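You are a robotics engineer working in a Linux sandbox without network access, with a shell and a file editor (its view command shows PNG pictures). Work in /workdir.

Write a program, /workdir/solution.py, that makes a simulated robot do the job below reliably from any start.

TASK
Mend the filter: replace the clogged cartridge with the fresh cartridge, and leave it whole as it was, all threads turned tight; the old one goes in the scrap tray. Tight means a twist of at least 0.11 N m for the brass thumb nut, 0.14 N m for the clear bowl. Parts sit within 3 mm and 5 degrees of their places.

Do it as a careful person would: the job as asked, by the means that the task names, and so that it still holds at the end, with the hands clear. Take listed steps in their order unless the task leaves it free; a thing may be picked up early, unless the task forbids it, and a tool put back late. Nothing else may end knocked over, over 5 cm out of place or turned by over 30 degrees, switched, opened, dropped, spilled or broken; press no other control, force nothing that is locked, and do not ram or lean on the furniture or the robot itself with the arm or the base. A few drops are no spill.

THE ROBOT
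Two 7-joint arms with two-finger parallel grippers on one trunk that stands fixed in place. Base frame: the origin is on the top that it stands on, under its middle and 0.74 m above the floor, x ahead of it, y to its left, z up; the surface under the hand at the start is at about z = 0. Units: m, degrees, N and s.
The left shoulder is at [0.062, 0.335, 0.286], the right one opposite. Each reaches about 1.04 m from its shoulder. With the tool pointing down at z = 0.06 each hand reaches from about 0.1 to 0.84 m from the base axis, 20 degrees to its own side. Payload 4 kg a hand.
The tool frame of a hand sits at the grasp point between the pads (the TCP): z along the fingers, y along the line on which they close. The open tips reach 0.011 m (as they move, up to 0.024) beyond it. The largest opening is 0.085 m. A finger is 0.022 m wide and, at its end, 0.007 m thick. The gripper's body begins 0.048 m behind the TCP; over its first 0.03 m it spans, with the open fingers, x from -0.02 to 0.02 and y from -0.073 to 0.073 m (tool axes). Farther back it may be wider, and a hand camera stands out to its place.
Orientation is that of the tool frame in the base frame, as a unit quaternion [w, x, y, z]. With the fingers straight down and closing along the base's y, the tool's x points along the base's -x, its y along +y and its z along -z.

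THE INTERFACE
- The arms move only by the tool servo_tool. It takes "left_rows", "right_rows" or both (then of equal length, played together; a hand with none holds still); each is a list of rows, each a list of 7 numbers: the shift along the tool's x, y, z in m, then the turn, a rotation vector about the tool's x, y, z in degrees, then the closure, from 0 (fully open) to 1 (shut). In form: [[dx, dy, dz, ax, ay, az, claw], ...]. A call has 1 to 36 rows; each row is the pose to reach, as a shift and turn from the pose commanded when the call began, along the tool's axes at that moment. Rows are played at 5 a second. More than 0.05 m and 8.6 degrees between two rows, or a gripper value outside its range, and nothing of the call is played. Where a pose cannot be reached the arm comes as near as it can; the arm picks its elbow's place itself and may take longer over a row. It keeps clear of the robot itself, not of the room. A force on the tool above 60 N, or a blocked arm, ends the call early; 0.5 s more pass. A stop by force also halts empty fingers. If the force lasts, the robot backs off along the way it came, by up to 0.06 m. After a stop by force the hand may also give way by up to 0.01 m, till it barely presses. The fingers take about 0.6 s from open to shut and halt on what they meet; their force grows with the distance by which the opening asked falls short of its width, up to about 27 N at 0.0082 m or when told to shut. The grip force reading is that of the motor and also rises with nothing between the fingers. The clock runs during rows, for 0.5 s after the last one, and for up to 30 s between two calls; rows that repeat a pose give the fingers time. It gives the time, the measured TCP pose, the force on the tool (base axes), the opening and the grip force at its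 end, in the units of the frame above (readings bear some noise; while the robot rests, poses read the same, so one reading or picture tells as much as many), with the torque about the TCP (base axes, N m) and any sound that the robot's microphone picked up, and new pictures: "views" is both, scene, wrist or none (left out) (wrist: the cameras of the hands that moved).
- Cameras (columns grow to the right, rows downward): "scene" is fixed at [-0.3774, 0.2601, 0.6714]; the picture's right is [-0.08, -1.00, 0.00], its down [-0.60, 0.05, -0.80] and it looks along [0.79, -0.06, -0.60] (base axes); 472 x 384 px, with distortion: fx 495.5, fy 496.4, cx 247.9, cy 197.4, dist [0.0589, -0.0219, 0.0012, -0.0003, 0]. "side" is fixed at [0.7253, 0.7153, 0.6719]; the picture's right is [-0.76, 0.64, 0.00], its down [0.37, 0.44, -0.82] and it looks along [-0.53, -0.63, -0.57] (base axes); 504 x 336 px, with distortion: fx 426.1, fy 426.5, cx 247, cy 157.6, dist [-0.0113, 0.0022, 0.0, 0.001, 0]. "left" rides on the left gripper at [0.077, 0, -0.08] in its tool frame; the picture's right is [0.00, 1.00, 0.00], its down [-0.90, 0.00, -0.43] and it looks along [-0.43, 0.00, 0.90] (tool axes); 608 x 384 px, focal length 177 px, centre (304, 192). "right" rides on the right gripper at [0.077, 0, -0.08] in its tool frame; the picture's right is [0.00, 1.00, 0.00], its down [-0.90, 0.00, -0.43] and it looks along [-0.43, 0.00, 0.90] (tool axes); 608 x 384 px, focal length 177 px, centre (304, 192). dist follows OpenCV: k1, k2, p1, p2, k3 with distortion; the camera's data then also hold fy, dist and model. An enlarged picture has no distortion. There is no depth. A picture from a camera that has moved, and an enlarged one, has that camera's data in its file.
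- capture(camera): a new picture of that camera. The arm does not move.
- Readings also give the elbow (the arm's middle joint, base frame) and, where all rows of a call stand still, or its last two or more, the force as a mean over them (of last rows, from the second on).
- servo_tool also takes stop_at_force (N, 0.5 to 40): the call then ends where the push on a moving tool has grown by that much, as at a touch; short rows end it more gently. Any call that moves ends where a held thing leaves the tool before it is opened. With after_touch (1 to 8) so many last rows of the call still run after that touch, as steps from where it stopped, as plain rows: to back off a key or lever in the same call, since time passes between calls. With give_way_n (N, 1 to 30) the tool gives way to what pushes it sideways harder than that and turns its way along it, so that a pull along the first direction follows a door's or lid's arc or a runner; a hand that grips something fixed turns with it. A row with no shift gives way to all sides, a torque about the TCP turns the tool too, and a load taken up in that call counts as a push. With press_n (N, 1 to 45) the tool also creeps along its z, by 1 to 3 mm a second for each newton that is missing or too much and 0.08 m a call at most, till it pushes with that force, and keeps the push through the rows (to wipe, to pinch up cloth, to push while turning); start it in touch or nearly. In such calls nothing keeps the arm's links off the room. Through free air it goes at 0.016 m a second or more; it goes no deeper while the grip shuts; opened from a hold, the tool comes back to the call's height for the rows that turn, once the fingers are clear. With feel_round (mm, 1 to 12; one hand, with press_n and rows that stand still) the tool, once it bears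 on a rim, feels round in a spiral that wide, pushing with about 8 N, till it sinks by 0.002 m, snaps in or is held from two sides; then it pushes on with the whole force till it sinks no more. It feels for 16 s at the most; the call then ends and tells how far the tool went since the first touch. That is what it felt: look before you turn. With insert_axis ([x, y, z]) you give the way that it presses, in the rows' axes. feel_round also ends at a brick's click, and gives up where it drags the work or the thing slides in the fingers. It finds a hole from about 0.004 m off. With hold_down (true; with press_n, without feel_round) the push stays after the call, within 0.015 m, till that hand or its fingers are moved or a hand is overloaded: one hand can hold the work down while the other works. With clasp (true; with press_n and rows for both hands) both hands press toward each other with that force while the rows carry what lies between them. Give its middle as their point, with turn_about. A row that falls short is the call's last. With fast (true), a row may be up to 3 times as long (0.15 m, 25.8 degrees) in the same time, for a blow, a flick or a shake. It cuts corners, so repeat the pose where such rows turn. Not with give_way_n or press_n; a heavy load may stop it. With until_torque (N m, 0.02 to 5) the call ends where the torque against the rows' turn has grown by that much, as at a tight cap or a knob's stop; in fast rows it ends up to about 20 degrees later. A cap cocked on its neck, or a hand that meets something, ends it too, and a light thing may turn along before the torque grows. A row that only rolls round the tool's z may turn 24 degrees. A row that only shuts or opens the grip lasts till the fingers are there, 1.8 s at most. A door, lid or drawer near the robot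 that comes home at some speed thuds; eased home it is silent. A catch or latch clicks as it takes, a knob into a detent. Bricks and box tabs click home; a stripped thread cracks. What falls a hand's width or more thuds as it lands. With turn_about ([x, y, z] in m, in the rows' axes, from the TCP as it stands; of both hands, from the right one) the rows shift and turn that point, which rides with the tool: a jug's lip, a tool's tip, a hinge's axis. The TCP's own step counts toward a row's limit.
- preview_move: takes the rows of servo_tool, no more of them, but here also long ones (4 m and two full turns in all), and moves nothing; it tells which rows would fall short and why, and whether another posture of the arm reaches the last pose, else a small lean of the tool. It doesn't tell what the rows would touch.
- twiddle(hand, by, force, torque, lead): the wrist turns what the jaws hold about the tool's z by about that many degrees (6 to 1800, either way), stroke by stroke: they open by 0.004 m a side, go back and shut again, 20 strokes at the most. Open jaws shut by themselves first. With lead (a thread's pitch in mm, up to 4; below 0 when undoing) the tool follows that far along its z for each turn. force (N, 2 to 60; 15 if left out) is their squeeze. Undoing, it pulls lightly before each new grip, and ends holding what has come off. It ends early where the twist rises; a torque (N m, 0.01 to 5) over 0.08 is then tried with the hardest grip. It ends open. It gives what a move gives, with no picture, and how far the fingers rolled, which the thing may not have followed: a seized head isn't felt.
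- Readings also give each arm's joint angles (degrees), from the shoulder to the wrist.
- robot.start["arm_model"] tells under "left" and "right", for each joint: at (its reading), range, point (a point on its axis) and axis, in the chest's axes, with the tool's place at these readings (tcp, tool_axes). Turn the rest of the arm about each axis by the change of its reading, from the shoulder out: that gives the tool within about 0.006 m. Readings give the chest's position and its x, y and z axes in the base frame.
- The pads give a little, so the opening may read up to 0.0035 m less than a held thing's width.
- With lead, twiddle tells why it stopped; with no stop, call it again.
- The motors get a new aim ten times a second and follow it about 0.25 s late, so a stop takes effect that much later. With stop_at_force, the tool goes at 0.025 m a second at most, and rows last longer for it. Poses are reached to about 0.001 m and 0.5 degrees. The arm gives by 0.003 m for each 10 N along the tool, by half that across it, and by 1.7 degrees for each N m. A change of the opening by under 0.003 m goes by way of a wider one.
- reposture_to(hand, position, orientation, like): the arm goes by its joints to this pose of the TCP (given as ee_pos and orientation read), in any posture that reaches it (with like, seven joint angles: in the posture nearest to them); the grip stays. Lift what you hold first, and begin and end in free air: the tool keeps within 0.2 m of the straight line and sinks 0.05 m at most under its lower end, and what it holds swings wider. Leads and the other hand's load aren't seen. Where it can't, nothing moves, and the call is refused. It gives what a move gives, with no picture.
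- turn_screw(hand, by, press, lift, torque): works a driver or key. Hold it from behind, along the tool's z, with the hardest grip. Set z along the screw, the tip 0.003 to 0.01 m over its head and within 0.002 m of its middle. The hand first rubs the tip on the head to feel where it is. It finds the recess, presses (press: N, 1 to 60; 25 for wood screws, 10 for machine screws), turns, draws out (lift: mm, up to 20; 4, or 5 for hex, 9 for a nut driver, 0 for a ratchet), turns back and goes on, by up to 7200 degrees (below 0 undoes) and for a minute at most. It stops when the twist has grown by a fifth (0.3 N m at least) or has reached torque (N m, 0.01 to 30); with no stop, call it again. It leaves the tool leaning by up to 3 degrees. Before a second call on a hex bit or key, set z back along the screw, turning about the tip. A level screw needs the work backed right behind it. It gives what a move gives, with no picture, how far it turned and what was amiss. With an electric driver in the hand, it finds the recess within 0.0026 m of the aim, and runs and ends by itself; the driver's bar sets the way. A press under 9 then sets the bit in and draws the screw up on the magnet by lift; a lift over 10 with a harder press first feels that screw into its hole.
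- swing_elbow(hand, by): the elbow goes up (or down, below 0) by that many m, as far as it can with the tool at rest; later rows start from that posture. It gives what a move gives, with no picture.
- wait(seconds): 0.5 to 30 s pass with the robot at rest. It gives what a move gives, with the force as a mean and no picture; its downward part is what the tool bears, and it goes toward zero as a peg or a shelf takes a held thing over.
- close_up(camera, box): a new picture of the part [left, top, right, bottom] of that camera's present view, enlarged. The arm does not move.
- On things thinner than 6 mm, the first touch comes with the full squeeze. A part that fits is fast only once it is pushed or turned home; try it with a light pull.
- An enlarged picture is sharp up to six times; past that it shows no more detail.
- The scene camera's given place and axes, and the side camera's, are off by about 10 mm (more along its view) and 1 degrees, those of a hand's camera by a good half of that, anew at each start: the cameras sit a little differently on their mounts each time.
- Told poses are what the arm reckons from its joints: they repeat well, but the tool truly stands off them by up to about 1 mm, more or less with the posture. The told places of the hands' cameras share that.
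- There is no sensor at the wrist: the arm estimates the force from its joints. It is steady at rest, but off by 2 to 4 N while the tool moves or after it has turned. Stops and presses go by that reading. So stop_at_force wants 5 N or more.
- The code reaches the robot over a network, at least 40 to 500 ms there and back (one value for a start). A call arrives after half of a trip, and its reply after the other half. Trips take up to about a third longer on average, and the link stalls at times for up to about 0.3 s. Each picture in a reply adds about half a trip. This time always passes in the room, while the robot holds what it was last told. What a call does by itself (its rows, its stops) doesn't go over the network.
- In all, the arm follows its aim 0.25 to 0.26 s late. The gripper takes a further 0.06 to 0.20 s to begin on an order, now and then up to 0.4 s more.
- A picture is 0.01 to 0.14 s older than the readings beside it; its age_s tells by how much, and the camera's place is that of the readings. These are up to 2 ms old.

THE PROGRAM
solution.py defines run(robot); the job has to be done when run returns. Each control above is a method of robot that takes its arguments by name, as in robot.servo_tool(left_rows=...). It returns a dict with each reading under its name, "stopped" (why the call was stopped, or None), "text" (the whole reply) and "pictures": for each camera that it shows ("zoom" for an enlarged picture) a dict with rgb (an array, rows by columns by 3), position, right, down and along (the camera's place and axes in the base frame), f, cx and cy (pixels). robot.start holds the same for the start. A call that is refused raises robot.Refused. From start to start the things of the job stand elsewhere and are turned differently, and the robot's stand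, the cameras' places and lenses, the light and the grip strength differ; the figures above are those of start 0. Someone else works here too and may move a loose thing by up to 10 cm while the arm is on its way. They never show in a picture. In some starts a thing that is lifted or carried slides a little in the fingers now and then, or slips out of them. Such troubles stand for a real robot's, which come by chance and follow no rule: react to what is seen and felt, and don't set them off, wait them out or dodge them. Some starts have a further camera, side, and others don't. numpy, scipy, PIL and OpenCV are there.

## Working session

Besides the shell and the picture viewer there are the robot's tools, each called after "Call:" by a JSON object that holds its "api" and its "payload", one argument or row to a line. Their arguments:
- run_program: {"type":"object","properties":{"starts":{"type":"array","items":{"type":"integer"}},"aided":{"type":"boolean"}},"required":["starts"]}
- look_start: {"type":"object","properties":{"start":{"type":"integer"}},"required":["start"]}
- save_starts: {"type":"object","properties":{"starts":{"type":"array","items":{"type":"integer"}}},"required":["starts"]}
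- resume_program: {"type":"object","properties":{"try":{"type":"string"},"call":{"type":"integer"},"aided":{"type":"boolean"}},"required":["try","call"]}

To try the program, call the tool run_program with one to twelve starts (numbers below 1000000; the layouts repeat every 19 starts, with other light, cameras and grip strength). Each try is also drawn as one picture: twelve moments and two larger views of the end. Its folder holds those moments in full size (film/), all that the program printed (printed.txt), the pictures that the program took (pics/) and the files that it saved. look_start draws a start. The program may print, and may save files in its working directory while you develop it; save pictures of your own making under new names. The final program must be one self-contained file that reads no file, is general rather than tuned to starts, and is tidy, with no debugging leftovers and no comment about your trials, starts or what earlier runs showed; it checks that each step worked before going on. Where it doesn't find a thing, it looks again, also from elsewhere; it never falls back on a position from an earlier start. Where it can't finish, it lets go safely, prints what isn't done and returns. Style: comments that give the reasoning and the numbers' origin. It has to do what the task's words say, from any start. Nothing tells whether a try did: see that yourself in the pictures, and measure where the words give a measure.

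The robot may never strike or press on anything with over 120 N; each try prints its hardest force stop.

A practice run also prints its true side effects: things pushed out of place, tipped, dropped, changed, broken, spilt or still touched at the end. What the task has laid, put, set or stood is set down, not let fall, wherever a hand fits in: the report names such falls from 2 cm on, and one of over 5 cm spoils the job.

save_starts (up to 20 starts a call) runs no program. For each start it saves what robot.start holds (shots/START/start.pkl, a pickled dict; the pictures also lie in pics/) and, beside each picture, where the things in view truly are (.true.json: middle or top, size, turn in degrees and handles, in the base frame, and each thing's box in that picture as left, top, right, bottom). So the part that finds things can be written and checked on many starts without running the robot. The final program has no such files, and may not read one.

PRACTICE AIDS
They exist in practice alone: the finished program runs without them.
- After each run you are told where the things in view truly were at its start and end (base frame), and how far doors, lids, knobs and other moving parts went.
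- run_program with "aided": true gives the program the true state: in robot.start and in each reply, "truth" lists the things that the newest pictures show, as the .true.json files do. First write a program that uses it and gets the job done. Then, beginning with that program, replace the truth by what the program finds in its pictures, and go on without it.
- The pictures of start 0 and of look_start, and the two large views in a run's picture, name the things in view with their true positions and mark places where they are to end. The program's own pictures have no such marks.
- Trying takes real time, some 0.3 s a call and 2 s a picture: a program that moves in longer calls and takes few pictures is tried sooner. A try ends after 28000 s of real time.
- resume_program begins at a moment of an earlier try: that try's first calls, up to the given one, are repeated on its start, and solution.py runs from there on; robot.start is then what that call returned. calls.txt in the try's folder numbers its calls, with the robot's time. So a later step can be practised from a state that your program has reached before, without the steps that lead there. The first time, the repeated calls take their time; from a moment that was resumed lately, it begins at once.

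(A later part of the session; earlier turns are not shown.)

```bash
cd /workdir && wc -l src/*.py && cat src/a_head.py src/b_vision.py
```

```text
  148 src/a_head.py
  210 src/b_vision.py
  154 src/c_bench.py
  243 src/d_arm.py
  592 src/e_job.py
 1347 total
"""Mend the filter: swap the clogged cartridge for the fresh one and close it up tight.

One arm does the work and sees with its hand camera; the other is moved out of the way.
The order follows from how the filter is built: bowl off, nut off, old cartridge into
the tray, fresh cartridge on the stud, nut on, bowl on.

Every part is round, so one method finds them all, standing, lying or in the fingers: the
outline of a few coloured drums is matched to the pictures. A height map of the bench tells
where there is room for the hand and for parts that are put aside. Each step checks its
result by sight or touch; after a mishap the part is looked for, stood up if it lies, and
the step is done again.

Units are m, degrees and N. Sizes of the parts are those of this kind of filter, measured
in enlarged pictures and by touch; where things stand is always taken from the pictures.
"""
from dataclasses import dataclass
from functools import cached_property
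from typing import NamedTuple

import cv2
import numpy as np
from scipy import ndimage
from scipy.optimize import least_squares
from scipy.spatial.transform import Rotation


class Mishap(Exception):
    """A step went wrong in a way that another attempt may put right."""


class Stuck(Exception):
    """The job cannot be taken any further."""


# ------------------------------------------------------------------ geometry

UP = np.array([0.0, 0.0, 1.0])
FLAT = np.array([1.0, 1.0, 0.0])


def wrap(angle):
    return (angle + 180.0) % 360.0 - 180.0


def level(angle):
    """The horizontal unit vector (or vectors) of that bearing."""
    angle = np.radians(angle)
    return np.stack([np.cos(angle), np.sin(angle), np.zeros_like(angle)], axis=-1)


def bearing(vector):
    return np.degrees(np.arctan2(vector[..., 1], vector[..., 0]))


def length(vector):
    return np.linalg.norm(vector, axis=-1)


def dot(first, second):
    return np.sum(first * second, axis=-1)


def ramp(x, low, high):
    """0 at low, 1 at high, straight in between."""
    return np.clip((x - low) / (high - low), 0, 1)


def combinations(*ranges):
    """Every combination of the values in the ranges, as one flat array for each range."""
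    return [grid.ravel() for grid in np.meshgrid(*ranges, indexing="ij")]


# ----------------------------------------------------------------- the parts

class Pose(NamedTuple):
    """Where a round part is: its middle, and its axis from foot to top."""
    middle: np.ndarray
    axis: np.ndarray


class Drum(NamedTuple):
    """A piece of a part as it looks. low and high run along the axis from the part's middle;
    where they are equal it is an end face, which shows from one side only."""
    colour: str
    radius: float
    low: float
    high: float
    weight: float


@dataclass(frozen=True)
class Part:
    name: str
    width: float         # across the place where it is gripped
    height: float
    seat: float          # height of its foot over the table when it is home
    pinch: float         # the point to grip, along the axis from the middle
    ahead: float         # how far beyond the TCP that point is held
    drums: tuple         # weighted so that a good match scores about 0.6
    lead: float = 0.0    # advance of its thread in one turn
    turns: float = 0.0   # from tight to free
    torque: float = 0.0  # N m to tighten it with
    reversible: bool = False

    @property
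    def loose_seat(self):
        """Height of its foot when it rests on the filter with no thread engaged."""
        return self.seat + self.lead * self.turns

    def depth(self, axis):
        """How far its lowest point lies under its middle."""
        upright = np.minimum(np.abs(axis[..., 2]), 1.0)
        return (self.height * upright + self.width * np.sqrt(1 - upright ** 2)) / 2

    def standing(self, foot):
        return Pose(foot + UP * self.height / 2, UP)


def cartridge(name, pleats):
    """Pleated paper between two like blue caps, 3 mm thick. Held by its upper half, which
    keeps the fingertips above the filter's neck."""
    return Part(name, width=0.034, height=0.052, seat=0.046, pinch=0.012, ahead=0.012, reversible=True,
                drums=(Drum("blue", 0.0166, 0.023, 0.026, 0.4), Drum("blue", 0.0166, -0.026, -0.023, 0.4),
                       Drum("thing", 0.0169, -0.026, 0.026, 0.3), Drum(pleats, 0.0163, -0.023, 0.023, 0.3)))


FRESH = cartridge("fresh cartridge", "grey")
CLOGGED = cartridge("clogged cartridge", "yellow")
# Both torques are about twice what the task asks, so that a weak grip or a coarse torque
# reading still leaves them tight, and no more than where each thread comes to its hard stop.
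# The nut is a knurled disc 12 mm thick on a 4 mm collar, which has to point down.
NUT = Part("brass thumb nut", width=0.026, height=0.016, seat=0.098, pinch=0.002, ahead=0.016,
           lead=0.001, turns=6, torque=0.2,
           drums=(Drum("yellow", 0.0128, -0.004, 0.008, 0.6), Drum("yellow", 0.007, -0.008, -0.004, 0.2),
                  Drum("gold", 0.0128, 0.008, 0.008, 0.3), Drum("gold", 0.0128, -0.004, -0.004, 0.3),
                  Drum("dark", 0.0033, 0.008, 0.008, 0.1), Drum("dark", 0.0033, -0.008, -0.008, 0.1)))
# The bowl's glass is only a haze. What shows is the black ring round its mouth, and best the
# ring's upper edge, since its wall mirrors the table.
BOWL = Part("clear bowl", width=0.053, height=0.081, seat=0.046, pinch=0.0095, ahead=0.012,
            lead=0.003, turns=2, torque=0.3,
            drums=(Drum("grey", 0.028, -0.0255, -0.024, 0.8), Drum("grey", 0.028, -0.0405, -0.024, 0.5),
                   Drum("dark", 0.028, -0.0405, -0.024, 0.5), Drum("grey", 0.027, -0.024, 0.031, 0.8)))

HEAD_TOP, HEAD_REACH = 0.046, 0.065  # the filter's black head, and the corners of its plate
NECK_TOP, NECK_RADIUS = 0.060, 0.024
STUD_TOP = 0.110
TRAY_HALF, TRAY_RIM, TRAY_FLOOR, TRAY_WALL = np.array([0.075, 0.055]), 0.040, 0.004, 0.008


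# -------------------------------------------------------------------- seeing

# Parts score 0.35 to 0.8. Other things reach about 0.25 somewhere, and 0.1 at a given place.
SEEN, STILL_THERE = 0.3, 0.2


def chroma(rgb):
    """How green and how warm each pixel is. Ratios of the channels hardly change with shade."""
    red, green, blue = np.log(cv2.GaussianBlur(np.float32(rgb), (0, 0), 0.7) + 4).transpose(2, 0, 1)
    return green - (red + blue) / 2, red - blue


def sample(image, pixels, outside=0.0):
    """The image at a two-dimensional array of (column, row) places."""
    return cv2.remap(image, np.float32(pixels), None, cv2.INTER_LINEAR,
                     borderMode=cv2.BORDER_CONSTANT, borderValue=outside)


class Camera:
    """The working hand's camera, with what is learnt about it during the job."""

    def __init__(self, arm):
        self.arm = arm
        self.mount = np.zeros(6)  # its shift and turn (radians) from the told place, in its own axes
        self.table = None         # the chroma of the green table, which carries the colour cast
        self.first = View(arm.robot.start["pictures"][arm.hand], self), arm.place, arm.axes

    def picture(self):
        return View(self.arm.robot.capture(camera=self.arm.hand)["pictures"][self.arm.hand], self)

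    def close_up(self, point, radius):
        """An enlarged picture of what lies within radius of the point."""
        # The camera rides on the tool, so the first picture's geometry serves for aiming.
        view, place, axes = self.first
        point = place + axes @ self.arm.axes.T @ (point - self.arm.place)
        size = np.array(view.rgb.shape[1::-1])
        half = np.clip(radius * view.scale(point), size[1] / 12, size[1] / 2)  # sharp up to six times
        middle = np.clip(view.project(point), half, size - half)
        box = [int(edge) for edge in (*(middle - half), *(middle + half))]
        return View(self.arm.robot.close_up(camera=self.arm.hand, box=box)["pictures"]["zoom"], self)

    def learn_table(self, views):
        green, warm = np.concatenate([chroma(view.rgb) for view in views], axis=1)
        table = green > np.percentile(green, 95) - 0.06  # the one large green thing in view
        self.table = np.median(green[table]), np.median(warm[table])

    def calibrate(self, views, nut):
        """Learn the mount from views of the nut from all round; returns the nut's middle.

        An error of the mount turns with the hand while the nut stays, which tells them apart.
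        The nut is seen to about 0.4 mm; the mount is said to be off by some 5 mm and 0.7 degrees.
        """
        for leeway in (0.008, 0.002):
            fits = [fit(NUT, [view], Pose(nut, UP), (leeway, leeway, 0)) for view in views]
            sights = [(view, view.project(pose.middle)) for view, (score, pose) in zip(views, fits) if score > SEEN]

            def misfit(unknowns):
                self.mount = unknowns[:6]
                middle = np.array([*unknowns[6:], nut[2]])
                errors = [(view.project(middle) - pixel) / view.scale(middle) / 0.0004 for view, pixel in sights]
                return np.hstack([unknowns[:3] / 0.005, unknowns[3:6] / np.radians(0.7), *errors])

            best = least_squares(misfit, [*self.mount, *nut[:2]], x_scale=0.005, loss="soft_l1").x
            agreeing = np.sum(length(misfit(best)[6:].reshape(-1, 2)) < 3)
            nut = np.array([*best[6:], nut[2]])
        if agreeing < 0.7 * len(views):
            self.mount = np.zeros(6)
            raise Mishap("the views of the nut do not agree")
        return nut


class View:
    """A picture and the place it was taken from."""

    def __init__(self, picture, camera):
        self.picture, self.camera = picture, camera
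        self.rgb = np.asarray(picture["rgb"])
        self.told_axes = np.array([picture[name] for name in ("right", "down", "along")]).T

    @property
    def eye(self):
        return self.picture["position"] + self.told_axes @ self.camera.mount[:3]

    @property
    def axes(self):
        return self.told_axes @ Rotation.from_rotvec(self.camera.mount[3:]).as_matrix()

    def project(self, points):
        local = (points - self.eye) @ self.axes
        centre = self.picture["cx"], self.picture["cy"]
        return self.picture["f"] * local[..., :2] / np.maximum(local[..., 2:], 0.01) + centre

    def scale(self, point):
        """Pixels to the metre at that point."""
        return self.picture["f"] / max((point - self.eye) @ self.axes[:, 2], 0.05)

    @cached_property
    def colours(self):
        """For each colour, a map from 0 to 1 of how much each pixel has it.

        Against the table, brass and the tray are warmer by 0.5 or more, the caps colder by 0.4
        or more, and grey things lack its green. "gold" is brass that faces up: the nut's side
        mirrors the table and looks olive. Brass under the lamp is bleached, so glare counts too.
        """
        green, warm = chroma(self.rgb)
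        green, warm = green - self.camera.table[0], warm - self.camera.table[1]
        yellow = np.maximum(ramp(warm, 0.1, 0.4), self.rgb[..., :2].min(axis=2) > 235)
        gold = yellow * np.maximum(ramp(warm / 2 - green, 0.2, 0.45), ramp(self.rgb[..., 0], 170.0, 220.0))
        blue = ramp(-warm, 0.08, 0.38)
        pale = ramp(-green, 0, self.camera.table[0])
        maps = {"yellow": yellow, "gold": gold, "blue": blue, "grey": pale * (1 - yellow) * (1 - blue),
                "thing": np.maximum.reduce([pale, yellow, blue]),
                "dark": -0.7 * np.log(self.rgb.max(axis=2) + 8.0)}  # a step of 1 is four times darker
        return {name: np.float32(image) for name, image in maps.items()}

    def shows(self, colour, points, outside=0.0):
        """That colour's map at a two-dimensional array of points in the room."""
        return sample(self.colours[colour], self.project(points), outside)


def outline(view, drum, middles, axes):
    """The drum's silhouette for many poses of its part: two arcs and two straight sides."""
    half = (drum.high - drum.low) / 2
    middles = middles + axes * (drum.high + drum.low) / 2
    sight = view.eye - middles
    rise = np.sum(sight * axes, axis=1, keepdims=True)
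    toward = sight - rise * axes + 1e-9
    distance = length(toward)[:, None]
    toward /= distance
    limb = np.arccos(np.minimum(drum.radius / distance, 1.0))  # the wall shows this far round each way
    arc, side = np.arange(14) / 14, np.arange(5) / 5
    # An end whose face shows is bounded by its far arc, the other end by its near arc.
    angles = np.hstack([limb + 2 * arc * (np.pi * (rise > half) - limb), np.tile(-limb, len(side)),
                        -limb - 2 * arc * (np.pi * (rise < -half) - limb), np.tile(limb, len(side))])[..., None]
    heights = half * np.hstack([np.ones_like(arc), 1 - 2 * side, -np.ones_like(arc), 2 * side - 1])[:, None]
    spokes = np.cos(angles) * toward[:, None] + np.sin(angles) * np.cross(axes, toward)[:, None]
    return view.project(middles[:, None] + heights * axes[:, None] + drum.radius * spokes)


def matcher(part, views, near, grain):
    """A function that scores poses near a point: how much more of each drum's colour lies just
    inside its outline than just outside. grain is how far to each side it looks, in m."""
    layers = []
    for view in views:
        step = max(grain * view.scale(near), 0.8)
        maps = {colour: cv2.GaussianBlur(view.colours[colour], (0, 0), step / 2)
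                for colour in {drum.colour for drum in part.drums}}
        layers += [(view, drum, maps[drum.colour], step) for drum in part.drums]

    def match(middles, axes):
        middles, axes = np.atleast_2d(middles, axes)
        total = np.zeros(len(middles))
        for view, drum, image, step in layers:
            corners = outline(view, drum, middles, axes)
            sides = np.roll(corners, -1, axis=1) - corners
            sizes = length(sides) + 1e-9
            points = corners + sides / 2
            out = sides[..., ::-1] * [step, -step] / sizes[..., None]
            out *= np.sign(np.sum(out * (points - points.mean(axis=1, keepdims=True)), axis=2, keepdims=True))
            contrast = np.nan_to_num(sample(image, points - out, np.nan) - sample(image, points + out, np.nan))
            in_sight = drum.high > drum.low or np.sum((view.eye - middles) * axes, axis=1) / drum.high > 1
            total += in_sight * drum.weight * np.average(np.clip(contrast, -1, 1), axis=1, weights=sizes)
        return total / len(views)

    return match


def fit(part, views, guess, shift, turn=(0, 0, 0), frame=np.eye(3), grains=(0.004, 0.0015, 0.0007)):
    """The best (score, pose) near a guess that may be off by about shift and turn along and
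    about the frame's axes. Poses are drawn round the best so far, from coarse grain to fine."""
    random = np.random.default_rng(0)
    leeway = np.array([*shift, *np.radians(turn)])
    mean, spread = np.zeros(6), np.eye(6)

    def poses(steps):
        steps = steps * leeway
        turns = Rotation.from_rotvec(steps[..., 3:] @ frame.T)
        return Pose(guess.middle + steps[..., :3] @ frame.T, turns.as_matrix() @ guess.axis)

    for grain in grains:
        match = matcher(part, views, guess.middle, grain)
        for _ in range(4):
            steps = random.multivariate_normal(mean, spread, 160) * (leeway > 0)
            # The slight pull toward the guess settles what the pictures leave open.
            best = steps[np.argsort(0.002 * np.sum(steps ** 2, axis=1) - match(*poses(steps)))[:16]]
            spread = 0.8 * (best - mean).T @ (best - mean) / len(best) + 0.2 * spread
            mean = best.mean(axis=0)
    return float(match(*poses(mean))[0]), poses(mean)


RESTING_AXES = np.vstack([UP, -UP, level(np.arange(0, 360, 30))])


def guesses(part, views, floors, count, axes=RESTING_AXES):
    """The best few (score, pose), well apart, for a part that rests on one of the floor points."""
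    if not len(floors):
        return []
    floor, axis = combinations(np.arange(len(floors)), np.arange(len(axes)))
    axes = axes[axis]
    middles = floors[floor] + np.outer(part.depth(axes), UP)
    match = matcher(part, views, np.median(middles, axis=0), 0.005)
    scores = np.hstack([match(middles[i:i + 2000], axes[i:i + 2000]) for i in range(0, len(axes), 2000)])
    found = []
    while len(found) < count and scores.max() > 0:
        best = scores.argmax()
        found.append((scores[best], Pose(middles[best], axes[best])))
        scores[length(middles - middles[best]) < part.width] = 0
    return found
```

```bash
cd /workdir && cat src/c_bench.py src/d_arm.py
```

```text
# ----------------------------------------------------------------- the bench

CELL = 0.005
CORNER = np.array([-0.3, -0.7, 0.0])  # the map covers all that the arms can reach of the table
GRID = CORNER + CELL * np.moveaxis(np.mgrid[:230, :280, :1], 0, -1)[:, :, 0]
TALLEST = 0.27  # the leaflet; only walls and the robot itself are taller
LEVELS = np.arange(0, TALLEST + 0.04, CELL)


def hull(cells):
    cells = np.uint8(cells)
    return cv2.fillConvexPoly(cells, cv2.convexHull(cv2.findNonZero(cells)), 1) > 0


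class Tray(NamedTuple):
    middle: np.ndarray
    yaw: float

    def inset(self, points):
        """How far inside the tray's outer edge the points lie, seen from above."""
        local = (points - self.middle) @ level(np.array([self.yaw, self.yaw + 90])).T
        return np.min(TRAY_HALF - np.abs(local), axis=-1)


def find_nut(views):
    """Where the nut stands on the filter, roughly: the place on which most views agree. Each is
    searched on its own, since they may differ by 30 mm till the camera is calibrated."""
    seats, sights = GRID + UP * NUT.seat, []
    for view in views:
        yellow = view.shows("yellow", seats + UP * NUT.height) > 0.5
        sights += guesses(NUT, [view], seats[yellow], 4, UP[None])
    if not sights:
        raise Mishap("nothing of brass is to be seen")
    scores, places = np.array([score for score, _ in sights]), np.array([pose.middle for _, pose in sights])
    support = (length(places - places[:, None]) < 0.03) * scores ** 3  # one good match outweighs several poor ones
    return np.average(places, axis=0, weights=support[support.sum(axis=1).argmax()])


def find_tray(views):
    """The rectangle of the tray's size that looks yellow from its floor up to its rim, or None."""
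    yellow = np.mean([view.shows("yellow", GRID + UP * TRAY_RIM) * view.shows("yellow", GRID + UP * 0.01)
                      for view in views], axis=0)
    patch = GRID[:51, :51] - GRID[25, 25]
    best, tray = 0.4, None  # the fingers and their load may hide half of it
    for yaw in range(0, 180, 5):
        # Blur spreads the yellow by about 4 mm, so the pattern's edge is soft and lies that far out.
        inset = Tray(np.zeros(3), yaw).inset(patch) + 0.004
        pattern = np.clip(inset / 0.015, -1, 1) * (inset > -0.02)
        scores = cv2.filter2D(yellow, -1, pattern / pattern[pattern > 0].sum())
        if scores.max() > best:
            best, tray = scores.max(), Tray(GRID.reshape(-1, 3)[scores.argmax()], yaw)
    return tray


class Bench:
    """What is known to stand on the table."""

    def __init__(self):
        self.filter = None    # the foot of its axis
        self.tray = None
        self.parts = {}       # the pose of each part that is neither held nor lost
        self.bad_spots = []   # places that proved not to be bare
        self.sightings = np.zeros((len(LEVELS), *GRID.shape[:2]), np.uint8)

    def carve(self, view):
        """Wherever bare table is seen, the whole line of sight to it is empty."""
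        bare = cv2.erode(np.float32(view.colours["thing"] < 0.35), np.ones((2, 2)))
        for count, z in zip(self.sightings, LEVELS):
            count += sample(bare, view.project(GRID + UP * z)) > 0.9

    def carved_heights(self):
        # Two sightings, since pale things may mirror the green in one view. A gap under 35 mm
        # (seven levels) does not count as room: the table also shows beneath the hoses.
        empty = ndimage.minimum_filter1d(self.sightings >= 2, 7, axis=0, origin=-3)
        empty[LEVELS >= TALLEST] = True
        return np.float32(LEVELS[empty.argmax(axis=0)])

    @cached_property
    def table(self):
        """The cells that are on the table: all within the outline of its bare top."""
        patches, _ = ndimage.label(ndimage.binary_opening(self.carved_heights() == 0, iterations=4))
        return hull(patches == np.bincount(patches[patches > 0]).argmax())

    @cached_property
    def walls(self):
        """A wall may stand at any edge of the table but the front one, which is nearest the robot."""
        edge = GRID[~self.table][length(GRID[~self.table]).argmin()]
        front = np.rint(0.2 * edge[:2] / max(length(edge), CELL) / CELL)
        return ~hull(self.table | ndimage.shift(ndimage.binary_erosion(self.table, iterations=12), front, order=0))

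    @cached_property
    def height_limit(self):
        """Carving overrates whatever hides the table behind it; this bounds it near the filter.
        The leaflet leans away from the filter, rising 1.4 for each 1 of its depth."""
        taken = np.float32(self.carved_heights() > 0)
        spokes, distance = GRID - self.filter, length(GRID - self.filter)
        hidden = np.mean([sample(taken, (self.filter + share * spokes - CORNER)[..., 1::-1] / CELL)
                          for share in np.linspace(0, 1, 60)], axis=0)
        return np.select([distance < HEAD_REACH, distance < 0.3], [HEAD_TOP, 1.4 * hidden * distance], TALLEST)

    def footprint(self, part, margin):
        middle, axis = self.parts[part]
        lean = length(axis * FLAT)
        along, across = np.abs((GRID - middle) @ level(bearing(axis) + np.array([0, 90])).T).transpose(2, 0, 1)
        beyond = np.maximum(along - lean * part.height / 2, 0)
        radius = part.width / 2
        return np.hypot(beyond / (radius * abs(axis[2]) + margin), across / (radius + margin)) < 1

    def heights(self, without=None):
        """The height of what stands on each cell, leaving out the part that the hand is after."""
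        heights = np.minimum(self.carved_heights(), self.height_limit)
        if without in self.parts:
            heights[self.footprint(without, 0.008) & (heights > 0.03)] = 0  # hoses are lower, and stay
        inset, from_axis = self.tray.inset(GRID), length(GRID - self.filter)
        heights[inset > -0.012] = 0
        known = [(inset > -CELL, np.where(inset > TRAY_WALL + CELL, 0, TRAY_RIM)),
                 (from_axis < NECK_RADIUS, NECK_TOP), (from_axis < CELL, STUD_TOP),
                 (length(GRID - [0.01, 0, 0]) < 0.05, 0.11),                             # the robot's post
                 (length(np.abs(GRID - [0.06, 0, 0]) - [0, 0.33, 0]) < 0.06, TALLEST),  # the arms' bases
                 (self.walls, np.inf)]
        known += [(length(GRID - spot) < 0.03, HEAD_TOP) for spot in self.bad_spots]
        known += [(self.footprint(part, 0.002), pose.middle[2] + part.depth(pose.axis))
                  for part, pose in self.parts.items() if part is not without]
        for cells, height in known:
            heights = np.maximum(heights, np.where(cells, height, 0))
        return heights

    def room(self, without=None):
        """A function that gives, for points, the level distance to the nearest thing as high."""
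        heights = self.heights(without)
        distances = np.array([cv2.distanceTransform(np.uint8(heights <= z + CELL / 2), cv2.DIST_L2, 5)
                              - cv2.distanceTransform(np.uint8(heights > z + CELL / 2), cv2.DIST_L2, 5)
                              for z in LEVELS])

        def distance(points):
            cells = np.clip(np.rint((points - CORNER) / CELL).astype(int), 0, np.roll(distances.shape, -1) - 1)
            return CELL * (distances[cells[..., 2], cells[..., 0], cells[..., 1]] - 0.5)

        return distance

    def is_on_filter(self, part):
        pose = self.parts.get(part)
        return pose is not None and length(pose.middle * FLAT - self.filter) < 0.003 and pose.axis[2] > 0.99

    def floors(self, views):
        """Points on which a stray part may rest: wherever the views show something on the
        table, and at any height on the filter."""
        taken = np.mean([view.shows("thing", GRID + UP * 0.012, 0.4) for view in views], axis=0) > 0.45
        on_table = ndimage.binary_dilation(taken) & self.table & (self.heights() < 0.1)
        on_table &= np.abs(self.tray.inset(GRID) - CELL) > 0.015  # the tray's corners look like brass
        on_filter = GRID[length(GRID - self.filter) < 0.035][::2]
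        return np.vstack([GRID[on_table][::2], *(on_filter + UP * z for z in (HEAD_TOP, NECK_TOP, NUT.loose_seat))])


# ------------------------------------------------------------------- the arm

WIDEST = 0.085
UPPER_ARM, FOREARM = 0.421, 0.314  # by the arm model
HAND = 0.31                  # from the wrist's centre to the TCP, likewise
REACH = 0.255, 0.715         # of that centre from the shoulder, a little inside the elbow's range
MOST_ROLL = 135              # of the last joint's 175; the rest is for when the elbow swings
STIFFNESS = 2200             # N/m along the fingers, with the give of the pads
PITCHES = -30, 60            # leaning farther, the camera or the gripper's body meets the table
ALOFT = 0.34                 # at this height the fingers pass over all that is on the table
GUARD = 10                   # N: well above the 4 N by which the force reading wanders


class Stance(NamedTuple):
    """A pose of the tool (or an array of them) in which the fingers close along a level line.
    heading is the bearing of the camera's side; pitch swings the fingertips toward that side."""
    place: np.ndarray
    heading: float
    pitch: float = 0.0

    @property
    def axes(self):
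        angles = np.stack(np.broadcast_arrays(self.heading, 180.0, self.pitch), axis=-1)
        return Rotation.from_euler("ZXY", angles, degrees=True).as_matrix()

    @property
    def wrist(self):
        return self.backed(HAND).place

    def moved(self, shift):
        return self._replace(place=self.place + shift)

    def backed(self, distance):
        return self.moved(-distance * self.axes[..., 2])

    def select(self, index):
        return Stance(*(field[index] for field in self))

    def then(self, *stances):
        return Stance(*(np.concatenate([field, more]) for field, *more in zip(self, *stances)))


def tip_reach(opening):
    """How far the fingertips reach past the TCP: 24 mm shut, 11 mm open, on an arc between."""
    return 0.024 - 0.013 * (opening / WIDEST) ** 2


def tip_depth(opening, pitch):
    """How far under the TCP the lowest corner of a fingertip is; a finger is 22 mm wide."""
    return tip_reach(opening) * np.cos(np.radians(pitch)) + 0.011 * np.abs(np.sin(np.radians(pitch)))


def hand_balls(opening):
    """The hand and wrist as balls: x, y, z in the tool frame, and radius."""
    pad, tip = opening / 2, tip_reach(opening)
    half = [(x, pad + 0.003, tip - 0.004, 0.004) for x in (-0.007, 0, 0.007)]               # fingertip
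    half += [(x, pad + 0.007, z, 0.007) for x in (-0.005, 0.005) for z in (0.004, -0.008)]  # finger
    half += [(0, pad + 0.015, -0.035, 0.018), (0, 0.05, -0.068, 0.022)]                     # its links
    half += [(0.055, 0.025, -0.165, 0.025)]                                                 # wrist's housing
    middle = [(0, 0, -0.07, 0.022), (0.083, 0, -0.095, 0.028)]                              # palm, camera
    middle += [(0, 0, z, 0.047) for z in np.linspace(-0.125, -HAND, 5)]
    return np.vstack([half, np.array(half) * [1, -1, 1, 1], middle])


def load_balls(part, hold):
    """A held part as small balls round its two ends and its waist."""
    radius = 0.006
    across = np.cross(hold.axis, [0, 1, 0])
    spokes = np.vstack([np.zeros(3), level(np.arange(0, 360, 45))[:, :2] @ [across, [0, 1, 0]]])
    return np.array([[*(hold.middle + end * (part.height / 2 - radius) * hold.axis
                        + (part.width / 2 - radius) * spoke), radius] for end in (-1, 0, 1) for spoke in spokes])


def clearance(room, stance, balls):
    """The least level gap between the balls and anything as high as their undersides."""
    centres = stance.place[..., None, :] + balls[:, :3] @ np.swapaxes(stance.axes, -1, -2)
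    return np.min(room(centres - np.outer(balls[:, 3], UP)) - balls[:, 3], axis=-1)


class Arm:
    def __init__(self, robot, hand):
        self.robot, self.hand, self.reply = robot, hand, robot.start
        self.side = 1 if hand == "left" else -1
        self.shoulder = np.array([0.06, 0.33 * self.side, 0.286])
        self.claw = 0.0
        self.laden = False

    def reading(self, name):
        return np.array(self.reply[f"{self.hand}_{name}"])

    @property
    def place(self):
        return self.reading("ee_pos")

    @property
    def axes(self):
        return Rotation.from_quat(np.roll(self.reading("orientation"), -1)).as_matrix()

    @property
    def stance(self):
        _, closing, fingers = self.axes.T
        heading = bearing(closing) + 90
        return Stance(self.place, heading, np.degrees(np.arctan2(fingers @ level(heading), -fingers[2])))

    def azimuth(self, place):
        return bearing(place - self.shoulder)

    def roll(self, stance):
        """The last joint is in the middle of its range when the camera faces away from the shoulder."""
        return wrap(stance.heading - self.azimuth(stance.wrist))

    def rolled(self, place, roll, pitch=0.0):
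        return Stance(place, self.azimuth(place) + roll, pitch)

    def elbow(self, stance, swing=0.0):
        """Where the elbow is when it has swung that far from its highest place."""
        line = stance.wrist - self.shoulder
        span = length(line)[..., None]
        along = (UPPER_ARM ** 2 - FOREARM ** 2 + span ** 2) / (2 * span)
        side = level(bearing(line) + 90)
        out = np.cos(np.radians(swing)) * np.cross(line / span, side) + np.sin(np.radians(swing)) * side
        return self.shoulder + along * line / span + np.sqrt(np.maximum(UPPER_ARM ** 2 - along ** 2, 0)) * out

    def reaches(self, stance):
        """Whether the stance suits the usual posture: the elbow ahead of the shoulder and the
        wrist bent down. Past either, the arm flips into postures that leave it no room to turn."""
        line, elbow = stance.wrist - self.shoulder, self.elbow(stance)
        underside = np.cross(level(bearing(line) + 90), stance.wrist - elbow) / FOREARM
        return ((length(line * FLAT) > REACH[0]) & (length(line) < REACH[1])
                & (dot(elbow - self.shoulder, level(bearing(line))) > 0.01) & (dot(underside, stance.axes[..., 2]) > 0.15)
                & (np.abs(self.roll(stance)) < MOST_ROLL + 10))

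    def sweep(self, goal):
        """Stances from here to the goal with the wrist on a curve round the shoulder, which
        avoids both the zone next to the shoulder and the ends of the last joint's range."""
        here = self.stance
        roll, joint = self.roll(here), -self.side * self.reading("joint angles")[6]
        if abs(roll) > 150:  # near a half turn only the joint tells which way round the hand is
            roll = joint + wrap(roll - joint)
        ends = [[length((s.wrist - self.shoulder) * FLAT), self.azimuth(s.wrist), s.place[2], r, s.pitch]
                for s, r in ((here, roll), (goal, self.roll(goal)))]
        radius, azimuth, z, roll, even = np.linspace(*ends, 32).T  # with a few more, they fit in one call
        wrist, heading = self.shoulder * FLAT + radius[:, None] * level(azimuth), azimuth + roll
        # A leaning hand cannot roll past every heading; then it hangs straight in between.
        hanging = np.interp(np.linspace(0, 3, len(z)), range(4), [here.pitch, 0, 0, goal.pitch])
        for pitch in (even, hanging):
            overhang = HAND * np.sin(np.radians(pitch))[:, None] * level(heading)
            path = Stance(wrist + overhang + np.outer(z, UP), heading, pitch)
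            if self.reaches(path)[4:-4].all():
                break
        return path

    def spaced(self, path, step):
        """The way from here along a path, cut into even rows of at most step and 8 degrees."""
        points = np.vstack([np.hstack(self.stance), np.column_stack([np.atleast_2d(path.place), *path[1:]])])
        points[:, 3] = np.unwrap(points[:, 3], period=360)
        change = np.diff(points, axis=0)
        effort = np.cumsum([0, *np.maximum(length(change[:, :3]) / step, length(change[:, 3:]) / 8) + 1e-6])
        marks = np.linspace(0, effort[-1], int(effort[-1]) + 2)[1:]
        points = np.column_stack([np.interp(marks, effort, column) for column in points.T])
        return Stance(points[:, :3], points[:, 3], points[:, 4])

    def rows(self, path):
        """A path as shifts and turns from the present pose, with no jump at a half turn."""
        turns = Rotation.from_matrix(self.axes.T @ path.axes).as_rotvec(degrees=True)
        for before, turn in zip(turns, turns[1:]):
            if length(turn - before) > 180:
                turn *= 1 - 360 / length(turn)
        return np.hstack([(path.place - self.place) @ self.axes, turns])

    def order(self, rows):
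        return {f"{self.hand}_rows": [[*map(float, row), self.claw] for row in rows]}

    def can_follow(self, path):
        return "every row is in reach" in self.robot.preview_move(**self.order(self.rows(path)))["text"]

    def servo(self, rows, **options):
        """Play rows of shifts and turns; returns why they were stopped, if they were."""
        self.reply = self.robot.servo_tool(**self.order(rows), **options)
        # The thinnest way to hold any part is the nut's 12 mm disc.
        if self.laden and ("left the tool" in self.reply["text"] or self.reading("opening") < 0.008):
            self.laden = False
            raise Mishap("it slipped out of the fingers")
        return self.reply["stopped"]

    def follow(self, path, step=0.03, **options):
        """Move along a path, or straight to a stance; returns why it was stopped, if it was."""
        path = self.spaced(path, step)
        for first in range(0, len(path.place), 36):
            leg = path.select(slice(first, first + 36))
            if self.servo(self.rows(leg), **options):
                return self.reply["stopped"]
            if length(self.place - leg.place[-1]) > 0.008 or abs(wrap(self.stance.heading - leg.heading[-1])) > 4:
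                raise Mishap("the arm fell short of its aim")
        return None

    def move(self, path, step=0.03, **options):
        """Like follow, where nothing should be in the way."""
        if self.follow(path, step, **options):
            raise Mishap(f"the hand was stopped on its way ({self.reply['stopped']})")

    def creep(self, stance):
        self.move(stance, 0.005, stop_at_force=GUARD)

    def cross(self, path, step=0.03):
        """Move a long way. Left to itself the elbow drifts sideways by up to 3 degrees a row,
        and a wall may be near, so it is set up again every few rows."""
        path = self.spaced(path, step)
        for leg in np.array_split(np.arange(len(path.place)), len(path.place) // 6 + 1):
            self.raise_elbow()
            self.move(path.select(leg), step)
        self.raise_elbow()

    def raise_elbow(self):
        if length(self.reading("elbow") - self.elbow(self.stance)) > 0.085:  # the swing ends some 0.07 short
            self.reply = self.robot.swing_elbow(hand=self.hand, by=0.3)

    def rise(self, height):
        if height > self.place[2] + 0.005:
            self.move(self.stance.moved(UP * (height - self.place[2])), 0.02)

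    def open_to(self, width):
        self.claw = float(np.clip(1 - width / WIDEST, 0, 1))
        self.servo([np.zeros(6)])

    def nudge(self, distance):
        """Shift the aim along the fingers; returns how far the tool followed."""
        before = self.place
        self.servo([[0, 0, distance, 0, 0, 0]])
        return length(self.place - before)

    def press(self, force, **options):
        """Push along the fingers till that force is met, then take the strain off the arm."""
        self.servo(np.zeros((6, 6)), press_n=force, **options)
        self.nudge(-force / STIFFNESS * 0.7)

    def spin(self, angle, lead=0.0, about=np.zeros(3), **options):
        """Roll about a line along the fingers, clockwise from above, advancing by lead a turn.
        Faster than 11 degrees a row, the last joint lags and the elbow swings out to help."""
        turns = np.outer(np.linspace(0, angle, int(abs(angle) / 11) + 2)[1:], UP)
        shifts = about - Rotation.from_rotvec(turns, degrees=True).as_matrix() @ about + turns * lead / 360
        return self.servo(np.hstack([shifts, turns]), **options)
```

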